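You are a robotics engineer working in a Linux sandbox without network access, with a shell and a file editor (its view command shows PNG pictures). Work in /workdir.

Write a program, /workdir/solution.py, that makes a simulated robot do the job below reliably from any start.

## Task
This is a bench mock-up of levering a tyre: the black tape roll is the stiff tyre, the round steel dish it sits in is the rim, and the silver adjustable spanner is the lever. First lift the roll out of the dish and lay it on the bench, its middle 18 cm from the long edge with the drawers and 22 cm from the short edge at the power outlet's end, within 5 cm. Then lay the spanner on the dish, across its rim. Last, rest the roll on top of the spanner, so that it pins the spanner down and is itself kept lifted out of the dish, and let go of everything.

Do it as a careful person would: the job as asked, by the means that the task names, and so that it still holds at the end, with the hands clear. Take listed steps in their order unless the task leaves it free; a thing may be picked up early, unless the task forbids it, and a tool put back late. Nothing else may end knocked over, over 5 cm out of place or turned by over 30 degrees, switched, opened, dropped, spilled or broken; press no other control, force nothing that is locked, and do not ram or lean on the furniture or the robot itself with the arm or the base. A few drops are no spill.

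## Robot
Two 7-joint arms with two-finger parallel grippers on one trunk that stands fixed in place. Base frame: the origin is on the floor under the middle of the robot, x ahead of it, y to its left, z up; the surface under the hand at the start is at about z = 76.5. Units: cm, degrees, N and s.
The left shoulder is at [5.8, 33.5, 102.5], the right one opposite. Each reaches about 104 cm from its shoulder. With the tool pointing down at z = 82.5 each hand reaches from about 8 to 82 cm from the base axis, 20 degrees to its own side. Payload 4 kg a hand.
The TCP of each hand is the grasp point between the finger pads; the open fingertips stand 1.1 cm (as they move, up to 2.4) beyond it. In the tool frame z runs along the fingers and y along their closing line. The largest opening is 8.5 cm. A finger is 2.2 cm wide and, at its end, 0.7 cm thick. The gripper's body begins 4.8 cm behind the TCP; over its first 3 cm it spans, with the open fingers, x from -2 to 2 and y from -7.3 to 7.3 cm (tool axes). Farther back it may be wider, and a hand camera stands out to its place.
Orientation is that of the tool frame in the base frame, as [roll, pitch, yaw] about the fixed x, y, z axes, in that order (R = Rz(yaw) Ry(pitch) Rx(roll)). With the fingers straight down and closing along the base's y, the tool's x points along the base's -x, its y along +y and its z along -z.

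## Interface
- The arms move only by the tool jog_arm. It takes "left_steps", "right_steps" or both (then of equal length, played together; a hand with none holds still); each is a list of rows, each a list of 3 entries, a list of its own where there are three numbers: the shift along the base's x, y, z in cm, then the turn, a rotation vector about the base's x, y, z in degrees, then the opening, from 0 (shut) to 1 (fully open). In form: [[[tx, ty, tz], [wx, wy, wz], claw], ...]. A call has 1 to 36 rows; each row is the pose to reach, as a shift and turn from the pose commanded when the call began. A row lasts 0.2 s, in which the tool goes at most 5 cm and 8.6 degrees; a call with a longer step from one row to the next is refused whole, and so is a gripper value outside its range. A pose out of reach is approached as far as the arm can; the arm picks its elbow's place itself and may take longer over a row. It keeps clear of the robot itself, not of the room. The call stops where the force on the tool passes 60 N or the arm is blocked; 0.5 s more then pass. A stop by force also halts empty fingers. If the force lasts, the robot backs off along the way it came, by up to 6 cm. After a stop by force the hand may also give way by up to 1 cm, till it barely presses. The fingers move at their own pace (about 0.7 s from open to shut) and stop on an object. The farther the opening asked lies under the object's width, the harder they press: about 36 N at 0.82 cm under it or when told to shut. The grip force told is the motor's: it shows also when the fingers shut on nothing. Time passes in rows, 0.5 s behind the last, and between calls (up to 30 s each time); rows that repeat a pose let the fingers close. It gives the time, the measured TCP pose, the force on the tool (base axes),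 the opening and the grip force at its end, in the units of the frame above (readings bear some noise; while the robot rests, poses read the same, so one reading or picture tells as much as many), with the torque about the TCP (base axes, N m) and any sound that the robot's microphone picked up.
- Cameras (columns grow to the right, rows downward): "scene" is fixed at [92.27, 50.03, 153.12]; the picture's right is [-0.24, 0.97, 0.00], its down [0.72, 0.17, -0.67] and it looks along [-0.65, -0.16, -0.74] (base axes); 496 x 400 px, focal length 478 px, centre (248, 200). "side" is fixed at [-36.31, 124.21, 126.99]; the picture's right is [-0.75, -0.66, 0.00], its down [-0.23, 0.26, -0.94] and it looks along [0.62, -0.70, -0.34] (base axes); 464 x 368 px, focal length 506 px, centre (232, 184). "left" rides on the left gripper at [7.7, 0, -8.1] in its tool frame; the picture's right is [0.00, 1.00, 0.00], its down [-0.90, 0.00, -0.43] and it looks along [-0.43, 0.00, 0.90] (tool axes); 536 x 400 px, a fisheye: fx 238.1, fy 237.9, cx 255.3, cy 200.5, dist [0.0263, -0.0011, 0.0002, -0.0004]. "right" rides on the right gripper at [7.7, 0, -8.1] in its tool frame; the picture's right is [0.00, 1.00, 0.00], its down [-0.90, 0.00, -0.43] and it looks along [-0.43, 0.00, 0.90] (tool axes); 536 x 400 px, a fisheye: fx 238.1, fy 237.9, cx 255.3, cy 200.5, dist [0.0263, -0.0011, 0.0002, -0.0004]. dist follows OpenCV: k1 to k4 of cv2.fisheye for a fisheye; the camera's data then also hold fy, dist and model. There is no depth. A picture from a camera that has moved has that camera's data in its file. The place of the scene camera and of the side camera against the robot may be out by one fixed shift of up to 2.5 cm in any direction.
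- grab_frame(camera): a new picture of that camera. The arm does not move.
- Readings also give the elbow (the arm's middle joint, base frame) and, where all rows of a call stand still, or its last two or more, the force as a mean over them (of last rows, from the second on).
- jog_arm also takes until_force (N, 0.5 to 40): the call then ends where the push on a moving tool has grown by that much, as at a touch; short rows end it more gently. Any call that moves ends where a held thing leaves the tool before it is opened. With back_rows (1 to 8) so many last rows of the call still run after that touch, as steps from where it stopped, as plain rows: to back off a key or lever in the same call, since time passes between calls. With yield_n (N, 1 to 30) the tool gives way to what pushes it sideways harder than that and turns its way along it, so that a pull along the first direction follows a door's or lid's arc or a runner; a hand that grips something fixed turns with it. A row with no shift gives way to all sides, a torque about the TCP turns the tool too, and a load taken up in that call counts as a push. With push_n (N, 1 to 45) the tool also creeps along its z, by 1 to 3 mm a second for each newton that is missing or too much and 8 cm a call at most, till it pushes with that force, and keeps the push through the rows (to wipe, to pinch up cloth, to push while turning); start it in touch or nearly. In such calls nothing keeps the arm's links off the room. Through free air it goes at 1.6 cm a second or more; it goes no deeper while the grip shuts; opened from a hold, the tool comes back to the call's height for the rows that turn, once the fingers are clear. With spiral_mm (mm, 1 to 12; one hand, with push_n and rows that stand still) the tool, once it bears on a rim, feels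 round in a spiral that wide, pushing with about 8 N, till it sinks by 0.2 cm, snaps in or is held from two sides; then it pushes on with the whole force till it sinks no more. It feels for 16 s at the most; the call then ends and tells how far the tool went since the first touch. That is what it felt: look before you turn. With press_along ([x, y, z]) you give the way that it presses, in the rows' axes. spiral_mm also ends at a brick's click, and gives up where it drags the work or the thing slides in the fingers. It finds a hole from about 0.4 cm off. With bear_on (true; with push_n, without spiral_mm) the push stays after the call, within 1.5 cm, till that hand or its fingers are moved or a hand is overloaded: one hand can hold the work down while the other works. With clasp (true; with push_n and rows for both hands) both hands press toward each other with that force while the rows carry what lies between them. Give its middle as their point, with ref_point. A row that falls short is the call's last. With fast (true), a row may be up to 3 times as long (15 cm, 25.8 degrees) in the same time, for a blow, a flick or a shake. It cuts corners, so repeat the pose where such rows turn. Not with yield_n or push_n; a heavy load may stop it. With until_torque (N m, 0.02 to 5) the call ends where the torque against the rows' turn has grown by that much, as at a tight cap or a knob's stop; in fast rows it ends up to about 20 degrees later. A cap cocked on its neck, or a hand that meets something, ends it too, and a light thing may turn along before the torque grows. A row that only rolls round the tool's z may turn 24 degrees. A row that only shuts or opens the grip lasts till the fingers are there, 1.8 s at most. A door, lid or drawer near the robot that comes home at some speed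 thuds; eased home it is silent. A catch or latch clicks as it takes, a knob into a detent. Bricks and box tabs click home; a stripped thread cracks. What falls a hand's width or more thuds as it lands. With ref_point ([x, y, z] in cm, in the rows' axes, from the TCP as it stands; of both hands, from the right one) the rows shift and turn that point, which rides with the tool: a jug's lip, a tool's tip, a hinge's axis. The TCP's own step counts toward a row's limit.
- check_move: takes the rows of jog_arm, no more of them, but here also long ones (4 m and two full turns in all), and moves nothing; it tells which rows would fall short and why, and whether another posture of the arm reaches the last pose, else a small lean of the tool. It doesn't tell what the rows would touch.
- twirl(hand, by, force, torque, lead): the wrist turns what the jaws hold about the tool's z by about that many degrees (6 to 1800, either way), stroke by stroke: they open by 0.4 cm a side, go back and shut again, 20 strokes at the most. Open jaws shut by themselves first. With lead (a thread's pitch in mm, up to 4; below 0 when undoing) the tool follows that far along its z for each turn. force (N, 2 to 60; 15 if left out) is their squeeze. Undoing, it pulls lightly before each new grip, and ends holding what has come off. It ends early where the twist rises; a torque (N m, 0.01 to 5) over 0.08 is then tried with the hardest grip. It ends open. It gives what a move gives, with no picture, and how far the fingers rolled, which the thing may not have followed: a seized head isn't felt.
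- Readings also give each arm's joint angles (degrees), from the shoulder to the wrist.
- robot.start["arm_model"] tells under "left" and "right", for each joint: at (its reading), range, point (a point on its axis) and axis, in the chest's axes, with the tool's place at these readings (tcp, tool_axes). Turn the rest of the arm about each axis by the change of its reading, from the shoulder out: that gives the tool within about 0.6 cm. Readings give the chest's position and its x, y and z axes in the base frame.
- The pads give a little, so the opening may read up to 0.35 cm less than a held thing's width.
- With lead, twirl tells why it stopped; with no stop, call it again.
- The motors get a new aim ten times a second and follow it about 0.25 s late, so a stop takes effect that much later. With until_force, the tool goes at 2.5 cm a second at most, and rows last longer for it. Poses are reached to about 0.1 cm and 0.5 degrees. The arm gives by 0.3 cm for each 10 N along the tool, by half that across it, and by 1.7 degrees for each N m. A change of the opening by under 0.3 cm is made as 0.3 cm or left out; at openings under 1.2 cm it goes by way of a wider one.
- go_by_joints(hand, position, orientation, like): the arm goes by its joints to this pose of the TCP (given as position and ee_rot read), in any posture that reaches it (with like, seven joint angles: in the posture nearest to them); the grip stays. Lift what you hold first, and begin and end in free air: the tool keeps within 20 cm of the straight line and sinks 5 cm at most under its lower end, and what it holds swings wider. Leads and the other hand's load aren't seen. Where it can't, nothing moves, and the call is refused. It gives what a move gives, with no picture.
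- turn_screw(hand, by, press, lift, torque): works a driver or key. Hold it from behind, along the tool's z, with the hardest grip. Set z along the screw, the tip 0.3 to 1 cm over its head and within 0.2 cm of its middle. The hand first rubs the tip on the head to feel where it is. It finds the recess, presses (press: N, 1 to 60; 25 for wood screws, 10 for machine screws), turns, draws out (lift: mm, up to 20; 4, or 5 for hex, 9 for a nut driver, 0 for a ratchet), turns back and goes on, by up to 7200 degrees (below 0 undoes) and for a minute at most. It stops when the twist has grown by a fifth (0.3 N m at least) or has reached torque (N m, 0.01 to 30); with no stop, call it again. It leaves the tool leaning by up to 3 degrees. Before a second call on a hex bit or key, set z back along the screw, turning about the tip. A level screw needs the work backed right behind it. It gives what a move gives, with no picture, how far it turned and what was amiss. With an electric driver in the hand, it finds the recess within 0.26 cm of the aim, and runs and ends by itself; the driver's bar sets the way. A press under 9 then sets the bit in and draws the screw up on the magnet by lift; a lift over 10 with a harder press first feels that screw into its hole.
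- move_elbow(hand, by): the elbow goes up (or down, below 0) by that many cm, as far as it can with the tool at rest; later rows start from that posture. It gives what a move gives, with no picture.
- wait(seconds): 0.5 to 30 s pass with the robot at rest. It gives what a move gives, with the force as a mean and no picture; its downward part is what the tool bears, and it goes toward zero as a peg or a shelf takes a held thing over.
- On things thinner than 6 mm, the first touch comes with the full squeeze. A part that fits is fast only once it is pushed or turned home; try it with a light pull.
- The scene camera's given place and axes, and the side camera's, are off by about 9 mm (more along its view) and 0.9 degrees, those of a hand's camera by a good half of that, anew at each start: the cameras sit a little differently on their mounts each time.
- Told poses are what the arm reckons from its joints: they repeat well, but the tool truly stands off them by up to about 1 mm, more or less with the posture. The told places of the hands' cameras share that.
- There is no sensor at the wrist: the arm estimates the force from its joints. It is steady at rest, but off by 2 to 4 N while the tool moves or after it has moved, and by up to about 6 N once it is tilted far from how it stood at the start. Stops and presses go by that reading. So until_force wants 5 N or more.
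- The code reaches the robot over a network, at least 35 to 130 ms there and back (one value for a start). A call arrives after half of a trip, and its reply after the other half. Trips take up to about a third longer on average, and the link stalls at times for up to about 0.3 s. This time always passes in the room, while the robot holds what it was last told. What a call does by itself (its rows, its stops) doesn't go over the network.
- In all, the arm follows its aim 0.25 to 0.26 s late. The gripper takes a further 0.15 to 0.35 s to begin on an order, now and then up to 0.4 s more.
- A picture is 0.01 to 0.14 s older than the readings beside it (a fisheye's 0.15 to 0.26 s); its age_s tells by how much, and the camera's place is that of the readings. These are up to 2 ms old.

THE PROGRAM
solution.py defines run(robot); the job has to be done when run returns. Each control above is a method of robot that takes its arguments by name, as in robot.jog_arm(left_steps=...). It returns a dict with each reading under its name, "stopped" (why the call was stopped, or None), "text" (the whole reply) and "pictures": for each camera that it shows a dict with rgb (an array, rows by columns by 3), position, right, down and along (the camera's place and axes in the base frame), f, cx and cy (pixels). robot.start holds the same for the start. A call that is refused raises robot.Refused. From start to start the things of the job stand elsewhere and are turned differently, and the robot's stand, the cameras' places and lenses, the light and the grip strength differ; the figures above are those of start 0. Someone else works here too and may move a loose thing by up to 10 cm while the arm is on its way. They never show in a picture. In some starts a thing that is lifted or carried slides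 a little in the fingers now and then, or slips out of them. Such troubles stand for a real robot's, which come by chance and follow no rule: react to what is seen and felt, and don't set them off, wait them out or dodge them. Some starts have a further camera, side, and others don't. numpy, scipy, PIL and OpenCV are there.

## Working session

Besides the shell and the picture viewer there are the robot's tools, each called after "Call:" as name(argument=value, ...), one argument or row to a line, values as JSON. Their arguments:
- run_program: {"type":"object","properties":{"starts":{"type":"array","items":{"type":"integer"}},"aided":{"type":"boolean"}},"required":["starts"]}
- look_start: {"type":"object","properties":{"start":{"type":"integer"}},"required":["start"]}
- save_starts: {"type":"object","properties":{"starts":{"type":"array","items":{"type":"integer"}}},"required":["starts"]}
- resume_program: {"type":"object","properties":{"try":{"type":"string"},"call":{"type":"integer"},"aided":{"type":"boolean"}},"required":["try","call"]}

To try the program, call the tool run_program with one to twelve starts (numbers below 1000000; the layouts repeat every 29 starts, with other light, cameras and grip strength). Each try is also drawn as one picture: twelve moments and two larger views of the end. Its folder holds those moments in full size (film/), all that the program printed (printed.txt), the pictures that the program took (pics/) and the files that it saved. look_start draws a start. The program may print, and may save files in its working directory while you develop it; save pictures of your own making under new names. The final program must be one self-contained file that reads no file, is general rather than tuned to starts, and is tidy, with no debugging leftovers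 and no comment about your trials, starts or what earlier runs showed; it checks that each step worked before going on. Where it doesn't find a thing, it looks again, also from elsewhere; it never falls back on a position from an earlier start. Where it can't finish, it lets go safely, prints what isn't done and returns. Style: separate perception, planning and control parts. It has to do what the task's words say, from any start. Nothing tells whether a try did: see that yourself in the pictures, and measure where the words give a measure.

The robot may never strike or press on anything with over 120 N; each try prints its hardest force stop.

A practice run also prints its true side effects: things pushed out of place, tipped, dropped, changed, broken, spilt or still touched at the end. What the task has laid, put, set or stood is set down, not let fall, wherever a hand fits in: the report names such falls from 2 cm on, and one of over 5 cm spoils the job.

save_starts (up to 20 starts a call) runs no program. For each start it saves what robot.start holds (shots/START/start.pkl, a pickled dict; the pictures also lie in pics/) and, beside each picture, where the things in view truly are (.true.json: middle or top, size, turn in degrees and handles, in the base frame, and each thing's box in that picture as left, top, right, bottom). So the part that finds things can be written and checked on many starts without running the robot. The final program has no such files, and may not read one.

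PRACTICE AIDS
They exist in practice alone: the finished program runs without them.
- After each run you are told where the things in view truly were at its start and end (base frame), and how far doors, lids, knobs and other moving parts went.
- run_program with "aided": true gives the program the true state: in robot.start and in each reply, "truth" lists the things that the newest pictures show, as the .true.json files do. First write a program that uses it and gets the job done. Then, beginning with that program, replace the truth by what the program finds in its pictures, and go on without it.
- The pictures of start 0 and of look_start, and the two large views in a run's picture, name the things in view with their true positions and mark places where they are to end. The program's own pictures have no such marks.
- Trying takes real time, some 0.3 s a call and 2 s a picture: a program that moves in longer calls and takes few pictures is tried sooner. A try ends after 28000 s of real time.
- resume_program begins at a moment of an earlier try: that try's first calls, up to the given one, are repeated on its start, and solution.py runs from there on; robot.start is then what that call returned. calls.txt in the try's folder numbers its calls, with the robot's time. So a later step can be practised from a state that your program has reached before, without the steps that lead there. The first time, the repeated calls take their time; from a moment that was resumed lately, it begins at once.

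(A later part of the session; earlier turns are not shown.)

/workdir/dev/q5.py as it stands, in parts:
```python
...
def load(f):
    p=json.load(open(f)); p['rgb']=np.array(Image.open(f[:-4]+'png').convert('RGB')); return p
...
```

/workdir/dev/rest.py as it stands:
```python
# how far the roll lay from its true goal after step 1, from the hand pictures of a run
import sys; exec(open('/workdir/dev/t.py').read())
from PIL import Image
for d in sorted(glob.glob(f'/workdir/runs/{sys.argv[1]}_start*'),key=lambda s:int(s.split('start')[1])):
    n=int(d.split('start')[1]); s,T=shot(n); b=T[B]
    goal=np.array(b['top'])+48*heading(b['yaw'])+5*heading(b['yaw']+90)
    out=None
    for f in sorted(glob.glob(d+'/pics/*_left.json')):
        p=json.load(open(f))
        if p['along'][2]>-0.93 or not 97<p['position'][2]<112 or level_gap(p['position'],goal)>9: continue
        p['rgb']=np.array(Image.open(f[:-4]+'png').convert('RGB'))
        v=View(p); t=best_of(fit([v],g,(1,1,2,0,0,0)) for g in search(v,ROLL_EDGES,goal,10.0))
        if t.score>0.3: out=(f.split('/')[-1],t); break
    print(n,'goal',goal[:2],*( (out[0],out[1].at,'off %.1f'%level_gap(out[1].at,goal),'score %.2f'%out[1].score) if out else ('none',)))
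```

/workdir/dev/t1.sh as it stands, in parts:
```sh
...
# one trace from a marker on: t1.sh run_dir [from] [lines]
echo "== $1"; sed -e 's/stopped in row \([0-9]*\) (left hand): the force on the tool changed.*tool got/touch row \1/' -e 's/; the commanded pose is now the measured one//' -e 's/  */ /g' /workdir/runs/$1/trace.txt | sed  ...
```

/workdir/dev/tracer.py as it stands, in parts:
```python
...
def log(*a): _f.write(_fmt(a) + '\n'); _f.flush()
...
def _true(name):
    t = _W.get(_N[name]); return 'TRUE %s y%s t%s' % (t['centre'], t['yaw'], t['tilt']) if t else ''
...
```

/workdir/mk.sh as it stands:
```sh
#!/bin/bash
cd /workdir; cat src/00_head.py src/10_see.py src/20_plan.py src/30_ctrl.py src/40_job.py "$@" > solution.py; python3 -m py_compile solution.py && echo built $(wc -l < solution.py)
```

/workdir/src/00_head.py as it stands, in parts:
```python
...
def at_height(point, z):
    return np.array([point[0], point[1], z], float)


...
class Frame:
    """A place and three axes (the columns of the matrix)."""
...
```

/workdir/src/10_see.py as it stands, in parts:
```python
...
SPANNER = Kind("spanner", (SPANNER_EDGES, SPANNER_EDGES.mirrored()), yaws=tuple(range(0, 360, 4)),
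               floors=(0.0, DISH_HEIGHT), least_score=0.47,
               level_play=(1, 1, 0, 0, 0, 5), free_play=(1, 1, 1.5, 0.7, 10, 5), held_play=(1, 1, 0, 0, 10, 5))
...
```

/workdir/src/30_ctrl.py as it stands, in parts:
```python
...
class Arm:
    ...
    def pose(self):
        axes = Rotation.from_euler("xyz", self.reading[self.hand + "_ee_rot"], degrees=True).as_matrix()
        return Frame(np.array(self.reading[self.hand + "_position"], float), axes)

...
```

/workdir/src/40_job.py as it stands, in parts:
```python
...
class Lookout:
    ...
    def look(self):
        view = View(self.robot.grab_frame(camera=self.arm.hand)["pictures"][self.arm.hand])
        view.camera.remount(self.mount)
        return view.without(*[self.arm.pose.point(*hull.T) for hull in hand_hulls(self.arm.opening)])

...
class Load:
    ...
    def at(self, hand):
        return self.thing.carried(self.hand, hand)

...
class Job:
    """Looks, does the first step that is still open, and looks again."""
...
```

```bash
cd /workdir; for r in 029_start14 029_start22 029_start24; do echo == $r; sed -e 's/; the commanded pose is now the measured one//' -e 's/  */ /g' runs/$r/trace.txt | grep -B4 "left the tool" | grep -E "^grip|^shut|left the tool|^held" | cut -c1-170; done; echo; sed -e 's/  */ /g' runs/024_start27/trace.txt | grep -E "^grip|^shut|left the tool|^held" | cut -c1-170 | sed -n 5,9p; echo; echo "all spanner grips in 029:"; for d in runs/029*; do sed -e 's/  */ /g' $d/trace.txt | awk '/locate spanner/{s=1} /locate roll/{s=0} s&&/^grip.*True/{g=$0} s&&/^shut/&&g{print "'${d#runs/029_start}'", g, $2,$3; g=""}' | sed -e 's/grip <\[[^]]*\] //' | cut -c1-120; done
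```

```text
== 029_start14
shut 2.08 38.70 [ 0.02 -0.03 0.01]
held <[81.88 12.31 81.86] y25.6 l0.1 s0.70> w 2.08 TRUE [81.9, 12.2, 82.7] y26.0 t0 pic 25
held <[77.47 5.11 81.96] y1.4 l0.7 s0.66> w 2.08 TRUE [77.5, 5.0, 82.8] y2.0 t0 pic 26
STOP stopped in row 8 (left hand): the held thing left the tool <[71.58 -3.67 84.61] [-29. 25. 0.]> 0.00
== 029_start22
shut 2.23 24.90 [ 0.06 0.05 -0.01]
held <[91.39 32.26 81.93] y-149.1 l0.5 s0.71> w 2.23 TRUE [91.3, 32.3, 82.7] y-149.0 t0 pic 22
held <[79.55 13.36 81.9 ] y175.5 l2.6 s0.66> w 2.08 TRUE [79.3, 13.5, 82.3] y175.0 t3 pic 23
STOP stopped in row 11 (left hand): the held thing left the tool <[71.23 3.15 84.69] [-25. 35. 0.]> 0.00
== 029_start24
shut 2.09 23.40 [0. 0.11 0.07]
held <[85.37 34.99 81.91] y42.5 l0.5 s0.69> w 2.09 TRUE [85.4, 35.0, 82.7] y42.0 t0 pic 26
STOP stopped in row 6 (left hand): the held thing left the tool <[80.48 27.56 84.75] [27. 26. -0.]> 0.00
shut 2.09 24.00 [-0.02 -0.03 0.03]
held <[82.88 28.64 81.94] y29.0 l4.6 s0.74> w 2.09 TRUE [82.9, 28.7, 82.5] y28.0 t4 pic 33
STOP stopped in row 5 (left hand): the held thing left the tool <[79.12 23.7 85.4 ] [18. 27. 0.]> 0.00
grip <[80.56 25.39 79.19] [23. 26. -0.]> o4.0 True local [-0.27 0. 2.69] skew 0.00
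shut 2.09 23.70 [ 0.03 -0.01 -0. ]
STOP stopped in row 5 (left hand): the held thing left the tool <[80.7 25.4 82.8] [23. 26. 0.]> 0.00

grip <[61.62 20.29 79.02] [45. 4. -0.]> o3.9 True local [0.01 0. 2.52] skew 0.00
shut 2.12 42.90 [-0. 0.01 0.02]
STOP stopped in row 6 (left hand): the held thing left the tool; the commanded pose is now the measured one <[61.71 20.32 83.01] [45. 4. -0.]> 0.00
grip <[61.48 20.5 79.02] [44. 4. -0.]> o3.9 True local [0.01 0. 2.52] skew 0.00
shut 2.08 43.00 [-0.04 -0.02 0.06]

all spanner grips in 029:
11 [-35. 26. -0.]> o4.0 True local [-0.27 -0. 2.69] skew 0.00 2.09 25.20
12 [37. 38. -0.]> o4.0 True local [ 1.85 -0. 2.63] skew 0.00 2.28 35.00
13 [21. 10. -0.]> o4.0 True local [ 1.22 -0. 2.6 ] skew 0.00 2.28 19.90
14 [25. 26. -0.]> o4.0 True local [-0.27 0. 2.69] skew 0.00 2.08 38.70
14 [-17. 26. -0.]> o4.0 True local [-0.27 0. 2.34] skew 0.00 2.21 38.90
16 [-46. 48. -0.]> o4.2 True local [2.07 0.11 2.49] skew 6.00 2.25 42.80
19 [35. 36. -0.]> o4.0 True local [1.8 0. 2.65] skew 0.00 2.24 33.20
22 [31. 32. -0.]> o4.0 True local [1.71 0. 2.67] skew 0.00 2.23 24.90
22 [-26. 10. -1.]> o4.0 True local [ 1.35 -0. 2.31] skew 0.14 2.33 24.30
24 [42. 26. -0.]> o4.0 True local [-0.27 0. 2.69] skew 0.00 2.09 23.40
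24 [28. 26. -0.]> o4.0 True local [-0.27 0. 2.69] skew 0.00 2.09 24.00
24 [23. 26. -0.]> o4.0 True local [-0.27 0. 2.69] skew 0.00 2.09 23.70
24 [23. 26. -0.]> o4.0 True local [-0.27 0. 2.69] skew 0.00 2.09 23.80
3 [ 4. 20. -0.]> o4.0 True local [1.44 0. 2.68] skew 0.00 2.31 21.20
4 [ 0. 28. -0.]> o4.0 True local [ 1.62 -0. 2.69] skew 0.00 2.22 21.70
5 [-52. 44. -0.]> o4.0 True local [1.98 0. 2.55] skew 0.00 2.24 23.00
8 [50. 12. -0.]> o4.0 True local [1.26 0. 2.62] skew 0.00 2.31 19.80
```

```bash
cd /workdir; cat > dev/hook2.py <<'EOF'

# lift the spanner in small steps, logging how it sits
_carry = Job.carry_to
def _stepwise(self, pose, step):
    if self.load and self.load.kind is SPANNER and step == 0.8 and pose.at[2] - self.arm.pose.at[2] > 3:
        z0 = self.arm.pose.at[2]
        for dz in (0.0, 0.6, 1.5, 3.0):
            _carry(self, Frame(at_height(pose.at, z0 + dz), pose.axes), 0.8)
            self.lookout.look()
            log('lift', dz, 'z', self.arm.pose.at[2], 'w', self.arm.opening, self.arm.reading['left_grasp_force'], _true('spanner'))
    return _carry(self, pose, step)
Job.carry_to = _stepwise
_adv = Job.advance
def _short(self):
    return True if SPANNER in self.set_by_hand else _adv(self)
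Job.advance = _short
EOF
./mk.sh dev/tracer.py dev/hook2.py
```

```text
built 1392
```

Call:
run_program(
  starts=[114,56,85,143],
  aided=true,
)

```text
start 114: the program ran to its end; ended at 163 s after 91 calls; force stops 0; side effects: none; picture: runs/038_start114/film.png
truly, at the start (base frame, cm): gaffer tape roll middle [65.1, 2.8, 79.1], turned -135.0 degrees; workbench front top [77.8, 26.9, 76.5], turned -135.0 degrees; adjustable spanner middle [61.8, 20.2, 77.3], turned 45.0 degrees; steel parts dish middle [65.1, 2.8, 78.6], turned -135.0 degrees; right bench drawer middle [50.1, -3.9, 65.5], slid to 0.0 (shut 0.0, open 32.0); battery charger middle [71.4, -34.6, 81.8], turned -135.0 degrees
truly, at the end (base frame, cm): gaffer tape roll middle [47.4, -10.7, 77.7], turned -155.0 degrees; workbench front top [77.8, 26.9, 76.5], turned -135.0 degrees; adjustable spanner middle [64.6, 2.8, 81.4], turned -28.0 degrees; steel parts dish middle [65.0, 2.8, 78.6], turned -135.0 degrees; medium lag bolt middle [81.1, 0.5, 77.3], turned -135.0 degrees; short lag bolt middle [85.3, -1.6, 77.3], turned -135.0 degrees; flat washer middle [80.0, -16.9, 76.6], turned -135.0 degrees; flat washer middle [85.9, -10.9, 76.6], turned -135.0 degrees; flat washer middle [83.5, -14.5, 76.6], turned -135.0 degrees; battery charger plug middle [69.5, -53.9, 82.9], turned -135.0 degrees; right bench drawer middle [50.1, -3.9, 65.5], slid to 0.0 (shut 0.0, open 32.0); battery charger cord middle [69.1, -48.5, 77.3]; battery charger middle [71.4, -34.6, 81.8], turned -135.0 degrees; infrared thermometer middle [97.8, 18.5, 78.6], turned 135.0 degrees; middle bench drawer middle [79.7, 25.7, 65.5], slid to 0.0 (shut 0.0, open 32.0)
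truly, parts that move: right bench drawer slides from 0 (shut) to 320 (open) mm: 0 at the start, 0 to 0 on the way, 0 at the end; middle bench drawer slides from 0 (shut) to 320 (open) mm: 0 at the start, 0 to 0 on the way, 0 at the end; grey thermometer trigger slides from 0 (shut) to 7 (open) mm: -0 at the start, -0 to -0 on the way, -0 at the end
Not done: lay the spanner across the dish; rest the roll on the spanner.

start 56: the program ran to its end; ended at 164 s after 91 calls; force stops 0; side effects: none; picture: runs/038_start56/film.png
truly, at the start (base frame, cm): gaffer tape roll middle [65.1, 2.8, 79.1], turned -135.0 degrees; workbench front top [77.8, 26.9, 76.5], turned -135.0 degrees; adjustable spanner middle [61.8, 20.2, 77.3], turned 45.0 degrees; steel parts dish middle [65.1, 2.8, 78.6], turned -135.0 degrees; right bench drawer middle [50.1, -3.9, 65.5], slid to 0.0 (shut 0.0, open 32.0); battery charger middle [71.4, -34.6, 81.8], turned -135.0 degrees
truly, at the end (base frame, cm): gaffer tape roll middle [47.6, -10.8, 77.7], turned -152.0 degrees; workbench front top [77.8, 26.9, 76.5], turned -135.0 degrees; adjustable spanner middle [64.7, 3.2, 81.4], turned -26.0 degrees; steel parts dish middle [65.1, 3.0, 78.6], turned -135.0 degrees; medium lag bolt middle [81.1, 0.5, 77.3], turned -135.0 degrees; short lag bolt middle [85.3, -1.6, 77.3], turned -135.0 degrees; flat washer middle [80.0, -16.9, 76.6], turned -135.0 degrees; flat washer middle [85.9, -11.0, 76.6], turned -135.0 degrees; flat washer middle [83.5, -14.5, 76.6], turned -135.0 degrees; battery charger plug middle [69.5, -54.0, 82.9], turned -135.0 degrees; battery charger cord middle [69.1, -48.6, 77.3]; battery charger middle [71.4, -34.6, 81.8], turned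 -135.0 degrees; infrared thermometer middle [97.8, 18.5, 78.6], turned 135.0 degrees
truly, parts that move: right bench drawer slides from 0 (shut) to 320 (open) mm: 0 at the start, 0 to 0 on the way, 0 at the end; middle bench drawer slides from 0 (shut) to 320 (open) mm: 0 at the start, 0 to 0 on the way, 0 at the end; grey thermometer trigger slides from 0 (shut) to 7 (open) mm: -0 at the start, -0 to -0 on the way, -0 at the end
Not done: lay the spanner across the dish; rest the roll on the spanner.

start 85: the program ran to its end; ended at 162 s after 90 calls; force stops 0; side effects: none; picture: runs/038_start85/film.png
truly, at the start (base frame, cm): gaffer tape roll middle [65.1, 2.8, 79.1], turned -135.0 degrees; workbench front top [77.8, 26.9, 76.5], turned -135.0 degrees; adjustable spanner middle [61.8, 20.2, 77.3], turned 45.0 degrees; steel parts dish middle [65.1, 2.8, 78.6], turned -135.0 degrees; battery charger middle [71.4, -34.6, 81.8], turned -135.0 degrees; right bench drawer middle [50.1, -3.9, 65.5], slid to 0.0 (shut 0.0, open 32.0); flat washer middle [80.0, -16.9, 76.6], turned -135.0 degrees; flat washer middle [83.5, -14.5, 76.6], turned -135.0 degrees; medium lag bolt middle [81.1, 0.5, 77.3], turned -135.0 degrees; battery charger cord middle [69.1, -48.5, 77.3]; flat washer middle [85.9, -10.9, 76.6], turned -135.0 degrees; battery charger plug middle [69.5, -53.9, 82.9], turned -135.0 degrees; short lag bolt middle [85.3, -1.6, 77.3], turned -135.0 degrees
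truly, at the end (base frame, cm): gaffer tape roll middle [47.7, -10.6, 77.7], turned -152.0 degrees; workbench front top [77.8, 26.9, 76.5], turned -135.0 degrees; adjustable spanner middle [64.6, 2.7, 81.4], turned -26.0 degrees; steel parts dish middle [65.0, 2.7, 78.6], turned -135.0 degrees; medium lag bolt middle [81.1, 0.5, 77.3], turned -135.0 degrees; short lag bolt middle [85.3, -1.6, 77.3], turned -135.0 degrees; flat washer middle [80.0, -16.9, 76.6], turned -135.0 degrees; flat washer middle [85.9, -10.9, 76.6], turned -135.0 degrees; flat washer middle [83.5, -14.5, 76.6], turned -135.0 degrees; battery charger plug middle [69.5, -53.9, 82.9], turned -135.0 degrees; right bench drawer middle [50.1, -3.9, 65.5], slid to 0.0 (shut 0.0, open 32.0); battery charger cord middle [69.1, -48.5, 77.3]; battery charger middle [71.4, -34.6, 81.8], turned -135.0 degrees; middle bench drawer middle [79.7, 25.7, 65.5], slid to 0.0 (shut 0.0, open 32.0)
truly, parts that move: right bench drawer slides from 0 (shut) to 320 (open) mm: 0 at the start, 0 to 0 on the way, 0 at the end; middle bench drawer slides from 0 (shut) to 320 (open) mm: 0 at the start, 0 to 0 on the way, 0 at the end; grey thermometer trigger slides from 0 (shut) to 7 (open) mm: -0 at the start, -0 to -0 on the way, -0 at the end
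Not done: lay the spanner across the dish; rest the roll on the spanner.

start 143: the program ran to its end; ended at 166 s after 89 calls; force stops 0; side effects: none; picture: runs/038_start143/film.png
truly, at the start (base frame, cm): gaffer tape roll middle [65.1, 2.8, 79.1], turned -135.0 degrees; workbench front top [77.8, 26.9, 76.5], turned -135.0 degrees; adjustable spanner middle [61.8, 20.2, 77.3], turned 45.0 degrees; steel parts dish middle [65.1, 2.8, 78.6], turned -135.0 degrees; battery charger middle [71.4, -34.6, 81.8], turned -135.0 degrees; flat washer middle [80.0, -16.9, 76.6], turned -135.0 degrees; right bench drawer middle [50.1, -3.9, 65.5], slid to 0.0 (shut 0.0, open 32.0); flat washer middle [83.5, -14.5, 76.6], turned -135.0 degrees; battery charger cord middle [69.1, -48.5, 77.3]; battery charger plug middle [69.5, -53.9, 82.9], turned -135.0 degrees; medium lag bolt middle [81.1, 0.5, 77.3], turned -135.0 degrees
truly, at the end (base frame, cm): gaffer tape roll middle [47.7, -10.6, 77.7], turned -151.0 degrees; workbench front top [77.8, 26.9, 76.5], turned -135.0 degrees; adjustable spanner middle [64.6, 2.9, 81.4], turned -28.0 degrees; steel parts dish middle [65.0, 2.8, 78.6], turned -135.0 degrees; medium lag bolt middle [81.1, 0.5, 77.3], turned -135.0 degrees; short lag bolt middle [85.3, -1.6, 77.3], turned -135.0 degrees; flat washer middle [80.0, -16.9, 76.6], turned -135.0 degrees; flat washer middle [85.9, -10.9, 76.6], turned -135.0 degrees; flat washer middle [83.5, -14.5, 76.6], turned -135.0 degrees; battery charger plug middle [69.5, -53.9, 82.9], turned -135.0 degrees; impact socket middle [99.7, 3.6, 78.4], turned -135.0 degrees; battery charger cord middle [69.1, -48.5, 77.3]; battery charger middle [71.4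, -34.6, 81.8], turned -135.0 degrees; grey thermometer trigger middle [97.9, 20.4, 78.6], slid to -0.0 (shut 0.0, open 0.7); infrared thermometer middle [97.8, 18.5, 78.6], turned 135.0 degrees; impact socket middle [102.9, 8.9, 78.5], turned -135.0 degrees
truly, parts that move: right bench drawer slides from 0 (shut) to 320 (open) mm: 0 at the start, 0 to 0 on the way, 0 at the end; middle bench drawer slides from 0 (shut) to 320 (open) mm: 0 at the start, 0 to 0 on the way, 0 at the end; grey thermometer trigger slides from 0 (shut) to 7 (open) mm: -0 at the start, -0 to -0 on the way, -0 at the end
Not done: lay the spanner across the dish; rest the roll on the spanner.
```

```bash
cd /workdir; ./mk.sh; cmp solution.py backup_v3.py && echo clean; R=$(ls runs | tail -1 | cut -c1-3); for d in runs/${R}_*; do echo == $d; sed -e 's/; the commanded pose is now the measured one//' -e 's/  */ /g' $d/trace.txt | sed -n '/locate spanner/,$p' | grep -E "^grip|^shut|left the tool|^held|^lift" | cut -c1-140; done
```

```text
built 1321
clean
== runs/038_start114
grip <[62.21 20.96 78.98] [45. 2. -0.]> o4.0 True local [0.96 0. 2.48] skew 0.00
shut 2.32 21.30 [ 0.07 -0.04 0.03]
lift 0.00 z 79.01 w 2.32 21.30 TRUE [61.8, 20.3, 77.3] y45.0 t0
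lift 0.60 z 79.44 w 2.32 20.60 TRUE [61.7, 20.4, 77.7] y45.0 t0
lift 1.50 z 80.66 w 2.32 20.40 TRUE [61.8, 20.2, 78.9] y45.0 t0
lift 3.00 z 81.98 w 2.32 20.80 TRUE [61.7, 20.3, 80.2] y45.0 t0
held <[61.51 20.3 81.91] y45.5 l0.0 s0.73> w 2.32 TRUE [61.8, 20.3, 82.7] y45.0 t0 pic 26
held <[63.04 12.15 81.99] y11.1 l0.3 s0.67> w 2.20 TRUE [63.3, 12.0, 82.7] y11.0 t1 pic 27
held <[64.45 3.15 81.97] y-28.0 l0.6 s0.74> w 2.20 TRUE [64.6, 2.9, 82.7] y-28.0 t1 pic 28
== runs/038_start143
grip <[62.28 21.08 79.02] [45. 4. -0.]> o4.0 True local [0.91 0. 2.52] skew 0.00
shut 2.32 25.00 [ 0. 0.03 -0.01]
lift 0.00 z 79.01 w 2.32 25.00 TRUE [61.8, 20.3, 77.3] y45.0 t0
lift 0.60 z 79.53 w 2.32 24.70 TRUE [61.8, 20.3, 77.8] y45.0 t0
lift 1.50 z 80.56 w 2.32 24.20 TRUE [61.8, 20.3, 78.8] y45.0 t0
lift 3.00 z 81.99 w 2.32 24.50 TRUE [61.7, 20.3, 80.3] y45.0 t0
held <[61.49 20.36 81.98] y45.3 l0.7 s0.80> w 2.32 TRUE [61.7, 20.3, 82.8] y45.0 t0 pic 26
held <[63.16 12.23 81.94] y10.3 l0.8 s0.72> w 2.24 TRUE [63.4, 12.0, 82.6] y10.0 t0 pic 27
held <[64.46 3.14 81.88] y-28.1 l0.3 s0.74> w 2.24 TRUE [64.6, 2.9, 82.7] y-28.0 t0 pic 28
== runs/038_start56
grip <[62.29 20.98 79.02] [45. 4. -0.]> o4.0 True local [ 0.91 -0. 2.52] skew 0.00
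shut 2.36 34.00 [0.04 0.05 0.04]
lift 0.00 z 79.06 w 2.36 34.00 TRUE [61.7, 20.3, 77.3] y45.0 t0
lift 0.60 z 79.49 w 2.36 33.40 TRUE [61.7, 20.3, 77.7] y45.0 t0
lift 1.50 z 80.71 w 2.36 34.00 TRUE [61.8, 20.3, 78.9] y45.0 t0
lift 3.00 z 82.04 w 2.36 33.90 TRUE [61.7, 20.3, 80.2] y45.0 t0
held <[61.56 20.31 81.92] y44.9 l0.2 s0.77> w 2.36 TRUE [61.8, 20.3, 82.7] y45.0 t0 pic 26
held <[62.66 12.44 81.96] y12.2 l0.1 s0.75> w 2.36 TRUE [62.9, 12.3, 82.7] y13.0 t0 pic 27
held <[64.48 3.16 81.96] y-25.5 l0.3 s0.72> w 2.36 TRUE [64.7, 3.0, 82.7] y-26.0 t0 pic 28
== runs/038_start85
grip <[62.19 21.12 79.02] [45. 4. -0.]> o4.0 True local [0.91 0. 2.52] skew 0.00
shut 2.33 37.30 [-0.03 0.01 -0.02]
lift 0.00 z 79.00 w 2.33 37.30 TRUE [61.7, 20.3, 77.3] y45.0 t0
lift 0.60 z 79.55 w 2.33 37.00 TRUE [61.7, 20.2, 77.8] y45.0 t0
lift 1.50 z 80.51 w 2.33 36.50 TRUE [61.8, 20.4, 78.8] y45.0 t0
lift 3.00 z 82.01 w 2.33 36.90 TRUE [61.7, 20.3, 80.3] y45.0 t0
held <[61.51 20.41 81.97] y45.2 l0.8 s0.79> w 2.33 TRUE [61.7, 20.3, 82.7] y45.0 t0 pic 26
held <[62.68 12.12 81.94] y12.0 l0.5 s0.73> w 2.33 TRUE [62.9, 11.9, 82.7] y12.0 t0 pic 27
held <[64.44 3.17 81.92] y-26.5 l0.5 s0.73> w 2.33 TRUE [64.6, 2.8, 82.7] y-26.0 t0 pic 28
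```

```bash
cd /workdir; cat > dev/hook3.py <<'EOF'

_adv = Job.advance
def _short(self):
    return True if SPANNER in self.set_by_hand else _adv(self)
Job.advance = _short
EOF
./mk.sh dev/tracer.py dev/hook3.py
```

```text
built 1381
```

Call:
run_program(
  starts=[114,143,172,201],
  aided=true,
)

```text
start 114: the program ran to its end; ended at 160 s after 83 calls; force stops 0; side effects: none; picture: runs/039_start114/film.png
truly, at the start (base frame, cm): gaffer tape roll middle [65.1, 2.8, 79.1], turned -135.0 degrees; workbench front top [77.8, 26.9, 76.5], turned -135.0 degrees; adjustable spanner middle [61.8, 20.2, 77.3], turned 45.0 degrees; steel parts dish middle [65.1, 2.8, 78.6], turned -135.0 degrees; right bench drawer middle [50.1, -3.9, 65.5], slid to 0.0 (shut 0.0, open 32.0); battery charger middle [71.4, -34.6, 81.8], turned -135.0 degrees
truly, at the end (base frame, cm): gaffer tape roll middle [47.7, -10.6, 77.7], turned -152.0 degrees; workbench front top [77.8, 26.9, 76.5], turned -135.0 degrees; adjustable spanner middle [64.7, 3.0, 81.4], turned -26.0 degrees; steel parts dish middle [65.1, 2.9, 78.6], turned -135.0 degrees; medium lag bolt middle [81.1, 0.5, 77.3], turned -135.0 degrees; short lag bolt middle [85.3, -1.6, 77.3], turned -135.0 degrees; flat washer middle [80.0, -16.9, 76.6], turned -135.0 degrees; flat washer middle [85.9, -10.9, 76.6], turned -135.0 degrees; flat washer middle [83.5, -14.5, 76.6], turned -135.0 degrees; battery charger plug middle [69.5, -53.9, 82.9], turned -135.0 degrees; right bench drawer middle [50.1, -3.9, 65.5], slid to 0.0 (shut 0.0, open 32.0); battery charger cord middle [69.1, -48.5, 77.3]; battery charger middle [71.4, -34.6, 81.8], turned -135.0 degrees; infrared thermometer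 middle [97.8, 18.5, 78.6], turned 135.0 degrees; middle bench drawer middle [79.7, 25.7, 65.5], slid to 0.0 (shut 0.0, open 32.0)
truly, parts that move: right bench drawer slides from 0 (shut) to 320 (open) mm: 0 at the start, 0 to 0 on the way, 0 at the end; middle bench drawer slides from 0 (shut) to 320 (open) mm: 0 at the start, 0 to 0 on the way, 0 at the end; grey thermometer trigger slides from 0 (shut) to 7 (open) mm: -0 at the start, -0 to -0 on the way, -0 at the end
Not done: lay the spanner across the dish; rest the roll on the spanner.

start 143: the program ran to its end; ended at 168 s after 84 calls; force stops 0; side effects: none; picture: runs/039_start143/film.png
truly, at the start (base frame, cm): gaffer tape roll middle [65.1, 2.8, 79.1], turned -135.0 degrees; workbench front top [77.8, 26.9, 76.5], turned -135.0 degrees; adjustable spanner middle [61.8, 20.2, 77.3], turned 45.0 degrees; steel parts dish middle [65.1, 2.8, 78.6], turned -135.0 degrees; battery charger middle [71.4, -34.6, 81.8], turned -135.0 degrees; flat washer middle [80.0, -16.9, 76.6], turned -135.0 degrees; right bench drawer middle [50.1, -3.9, 65.5], slid to 0.0 (shut 0.0, open 32.0); flat washer middle [83.5, -14.5, 76.6], turned -135.0 degrees; battery charger cord middle [69.1, -48.5, 77.3]; battery charger plug middle [69.5, -53.9, 82.9], turned -135.0 degrees; medium lag bolt middle [81.1, 0.5, 77.3], turned -135.0 degrees
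truly, at the end (base frame, cm): gaffer tape roll middle [47.5, -10.7, 77.7], turned -153.0 degrees; workbench front top [77.8, 26.9, 76.5], turned -135.0 degrees; adjustable spanner middle [64.6, 2.8, 81.4], turned -28.0 degrees; steel parts dish middle [65.0, 2.7, 78.6], turned -135.0 degrees; medium lag bolt middle [81.1, 0.5, 77.3], turned -135.0 degrees; short lag bolt middle [85.3, -1.6, 77.3], turned -135.0 degrees; flat washer middle [80.0, -16.9, 76.6], turned -135.0 degrees; flat washer middle [85.9, -10.9, 76.6], turned -135.0 degrees; flat washer middle [83.5, -14.5, 76.6], turned -135.0 degrees; battery charger plug middle [69.5, -53.9, 82.9], turned -135.0 degrees; impact socket middle [99.7, 3.6, 78.4], turned -135.0 degrees; battery charger cord middle [69.1, -48.5, 77.3]; battery charger middle [71.4, -34.6, 81.8], turned -135.0 degrees; grey thermometer trigger middle [97.9, 20.4, 78.6], slid to -0.0 (shut 0.0, open 0.7); infrared thermometer middle [97.8, 18.5, 78.6], turned 135.0 degrees; impact socket middle [102.9, 8.9, 78.5], turned -135.0 degrees
truly, parts that move: right bench drawer slides from 0 (shut) to 320 (open) mm: 0 at the start, 0 to 0 on the way, 0 at the end; middle bench drawer slides from 0 (shut) to 320 (open) mm: 0 at the start, 0 to 0 on the way, 0 at the end; grey thermometer trigger slides from 0 (shut) to 7 (open) mm: -0 at the start, -0 to -0 on the way, -0 at the end
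Not done: lay the spanner across the dish; rest the roll on the spanner.

start 172: the program ran to its end; ended at 160 s after 84 calls; force stops 0; side effects: none; picture: runs/039_start172/film.png
truly, at the start (base frame, cm): gaffer tape roll middle [65.1, 2.8, 79.1], turned -135.0 degrees; workbench front top [77.8, 26.9, 76.5], turned -135.0 degrees; adjustable spanner middle [61.8, 20.2, 77.3], turned 45.0 degrees; steel parts dish middle [65.1, 2.8, 78.6], turned -135.0 degrees; battery charger middle [71.4, -34.6, 81.8], turned -135.0 degrees; flat washer middle [80.0, -16.9, 76.6], turned -135.0 degrees; middle bench drawer middle [79.7, 25.7, 65.5], slid to 0.0 (shut 0.0, open 32.0); right bench drawer middle [50.1, -3.9, 65.5], slid to 0.0 (shut 0.0, open 32.0); medium lag bolt middle [81.1, 0.5, 77.3], turned -135.0 degrees; flat washer middle [83.5, -14.5, 76.6], turned -135.0 degrees; battery charger plug middle [69.5, -53.9, 82.9], turned -135.0 degrees; battery charger cord middle [69.1, -48.5, 77.3]
truly, at the end (base frame, cm): gaffer tape roll middle [47.4, -11.0, 77.7], turned -154.0 degrees; workbench front top [77.8, 26.9, 76.5], turned -135.0 degrees; adjustable spanner middle [65.2, 2.4, 81.4], turned -28.0 degrees; steel parts dish middle [65.0, 2.7, 78.6], turned -135.0 degrees; medium lag bolt middle [81.1, 0.5, 77.3], turned -135.0 degrees; short lag bolt middle [85.3, -1.6, 77.3], turned -135.0 degrees; flat washer middle [80.0, -16.9, 76.6], turned -135.0 degrees; flat washer middle [85.9, -10.9, 76.6], turned -135.0 degrees; flat washer middle [83.5, -14.5, 76.6], turned -135.0 degrees; battery charger plug middle [69.5, -53.9, 82.9], turned -135.0 degrees; battery charger cord middle [69.1, -48.5, 77.3]; battery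 charger middle [71.4, -34.6, 81.8], turned -135.0 degrees
truly, parts that move: middle bench drawer slides from 0 (shut) to 320 (open) mm: 0 at the start, 0 to 0 on the way, 0 at the end; right bench drawer slides from 0 (shut) to 320 (open) mm: 0 at the start, 0 to 0 on the way, 0 at the end; grey thermometer trigger slides from 0 (shut) to 7 (open) mm: -0 at the start, -0 to -0 on the way, -0 at the end
Not done: lay the spanner across the dish; rest the roll on the spanner.

start 201: the program ran to its end; ended at 161 s after 84 calls; force stops 0; side effects: none; picture: runs/039_start201/film.png
truly, at the start (base frame, cm): gaffer tape roll middle [65.1, 2.8, 79.1], turned -135.0 degrees; workbench front top [77.8, 26.9, 76.5], turned -135.0 degrees; adjustable spanner middle [61.8, 20.2, 77.3], turned 45.0 degrees; steel parts dish middle [65.1, 2.8, 78.6], turned -135.0 degrees; battery charger middle [71.4, -34.6, 81.8], turned -135.0 degrees; flat washer middle [80.0, -16.9, 76.6], turned -135.0 degrees; right bench drawer middle [50.1, -3.9, 65.5], slid to 0.0 (shut 0.0, open 32.0); flat washer middle [83.5, -14.5, 76.6], turned -135.0 degrees; medium lag bolt middle [81.1, 0.5, 77.3], turned -135.0 degrees; battery charger cord middle [69.1, -48.6, 77.3]; battery charger plug middle [69.5, -54.0, 82.9], turned -135.0 degrees
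truly, at the end (base frame, cm): gaffer tape roll middle [47.7, -10.6, 77.7], turned -153.0 degrees; workbench front top [77.8, 26.9, 76.5], turned -135.0 degrees; adjustable spanner middle [64.8, 3.1, 81.4], turned -27.0 degrees; steel parts dish middle [65.2, 3.0, 78.6], turned -134.0 degrees; medium lag bolt middle [81.1, 0.5, 77.3], turned -135.0 degrees; short lag bolt middle [85.3, -1.6, 77.3], turned -135.0 degrees; flat washer middle [80.0, -16.9, 76.6], turned -135.0 degrees; flat washer middle [85.9, -11.0, 76.6], turned -135.0 degrees; flat washer middle [83.5, -14.5, 76.6], turned -135.0 degrees; battery charger plug middle [69.5, -54.0, 82.9], turned -135.0 degrees; right bench drawer middle [50.1, -3.9, 65.5], slid to 0.0 (shut 0.0, open 32.0); battery charger cord middle [69.1, -48.6, 77.3]; battery charger middle [71.4, -34.6, 81.8], turned -135.0 degrees; middle bench drawer middle [79.7, 25.7, 65.5], slid to 0.0 (shut 0.0, open 32.0); battery pack middle [94.2, -24.5, 78.9], turned 25.0 degrees
truly, parts that move: right bench drawer slides from 0 (shut) to 320 (open) mm: 0 at the start, 0 to 0 on the way, 0 at the end; middle bench drawer slides from 0 (shut) to 320 (open) mm: 0 at the start, 0 to 0 on the way, 0 at the end; grey thermometer trigger slides from 0 (shut) to 7 (open) mm: -0 at the start, -0 to -0 on the way, -0 at the end
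Not done: lay the spanner across the dish; rest the roll on the spanner.
```

```bash
cd /workdir; ./mk.sh; cmp solution.py backup_v3.py && echo clean; R=$(ls runs | tail -1 | cut -c1-3); for d in runs/${R}_*; do echo == $d; sed -e 's/; the commanded pose is now the measured one//' -e 's/  */ /g' $d/trace.txt | sed -n '/locate spanner/,$p' | grep -E "^grip|^shut|left the tool|^held|^lift" | cut -c1-140; done; python dev/rest.py 036
```

```text
built 1321
clean
== runs/039_start114
grip <[62.25 20.98 78.98] [45. 2. -0.]> o4.0 True local [ 0.96 -0. 2.48] skew 0.00
shut 2.32 20.70 [0.03 0.03 0.05]
held <[61.47 20.26 81.86] y45.5 l0.2 s0.73> w 2.32 TRUE [61.7, 20.3, 82.7] y45.0 t0 pic 22
held <[63.6 12.29 81.88] y11.9 l0.8 s0.72> w 2.08 TRUE [63.9, 12.2, 82.6] y11.0 t1 pic 23
held <[64.35 3.22 81.96] y-26.6 l0.3 s0.77> w 2.08 TRUE [64.6, 3.0, 82.7] y-26.0 t0 pic 24
== runs/039_start143
grip <[62.25 21.02 79.02] [45. 4. -0.]> o4.0 True local [0.91 0. 2.52] skew 0.00
shut 2.32 24.90 [ 0.05 -0.02 0.02]
held <[61.49 20.41 81.9 ] y45.0 l0.5 s0.81> w 2.32 TRUE [61.7, 20.3, 82.7] y45.0 t0 pic 22
held <[62.72 12.19 81.91] y10.4 l0.3 s0.72> w 2.32 TRUE [62.9, 12.0, 82.7] y10.0 t0 pic 23
held <[64.96 2.86 81.93] y-28.2 l1.0 s0.73> w 2.20 TRUE [65.0, 2.5, 82.5] y-28.0 t1 pic 24
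== runs/039_start172
grip <[62.35 20.91 79.02] [44. 4. -0.]> o4.0 True local [ 0.91 -0. 2.52] skew 0.00
shut 2.30 31.70 [ 0.01 -0.07 0.01]
held <[61.45 20.44 81.94] y44.8 l0.5 s0.79> w 2.30 TRUE [61.7, 20.3, 82.7] y45.0 t0 pic 22
held <[62.69 12.18 81.96] y10.1 l0.6 s0.74> w 2.30 TRUE [62.9, 11.9, 82.7] y11.0 t0 pic 23
held <[64.47 2.71 81.88] y-27.4 l0.8 s0.77> w 2.30 TRUE [64.6, 2.5, 82.6] y-28.0 t0 pic 24
== runs/039_start201
grip <[62.53 21.04 79.02] [45. 4. -0.]> o4.0 True local [0.91 0. 2.52] skew 0.00
shut 2.39 35.70 [0. 0.01 0.01]
held <[61.77 20.23 82. ] y44.5 l0.6 s0.77> w 2.39 TRUE [61.8, 20.2, 82.7] y45.0 t0 pic 22
held <[62.93 12.48 81.92] y11.1 l0.1 s0.73> w 2.39 TRUE [63.0, 12.3, 82.7] y12.0 t0 pic 23
held <[64.94 3.42 81.99] y-28.3 l0.5 s0.74> w 2.39 TRUE [64.8, 3.2, 82.7] y-28.0 t0 pic 24
108 goal [ 54.49 -10.58] 071_left.json [ 54.91 -11.16  76.6 ] off 0.7 score 0.68
109 goal [ 54.39 -10.58] 071_left.json [ 54.58 -10.73  76.55] off 0.2 score 0.73
112 goal [ 54.39 -10.58] 071_left.json [ 54.9  -10.84  77.01] off 0.6 score 0.64
113 goal [ 47.39 -10.58] 072_left.json [ 48.09 -10.71  76.85] off 0.7 score 0.69
114 goal [ 47.39 -10.58] 071_left.json [ 47.46 -10.7   75.61] off 0.1 score 0.73
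5003 goal [ 54.39 -10.58] 071_left.json [ 54.82 -10.71  76.94] off 0.4 score 0.71
12345 goal [41. 21.] 074_left.json [40.83 21.47 77.44] off 0.5 score 0.75
271828 goal [ 50.89 -14.08] 071_left.json [ 51.36 -14.31  77.08] off 0.5 score 0.67
314159 goal [ 50.89 -14.18] 071_left.json [ 51.08 -14.56  75.43] off 0.4 score 0.73
600017 goal [ 47.39 -17.68] 071_left.json [ 47.57 -17.65  76.31] off 0.2 score 0.73
777001 goal [ 54.39 -10.58] 071_left.json [ 54.5  -10.85  76.38] off 0.3 score 0.72
999983 goal [ 50.89 -14.08] 071_left.json [ 51.27 -14.7   77.45] off 0.7 score 0.73
```

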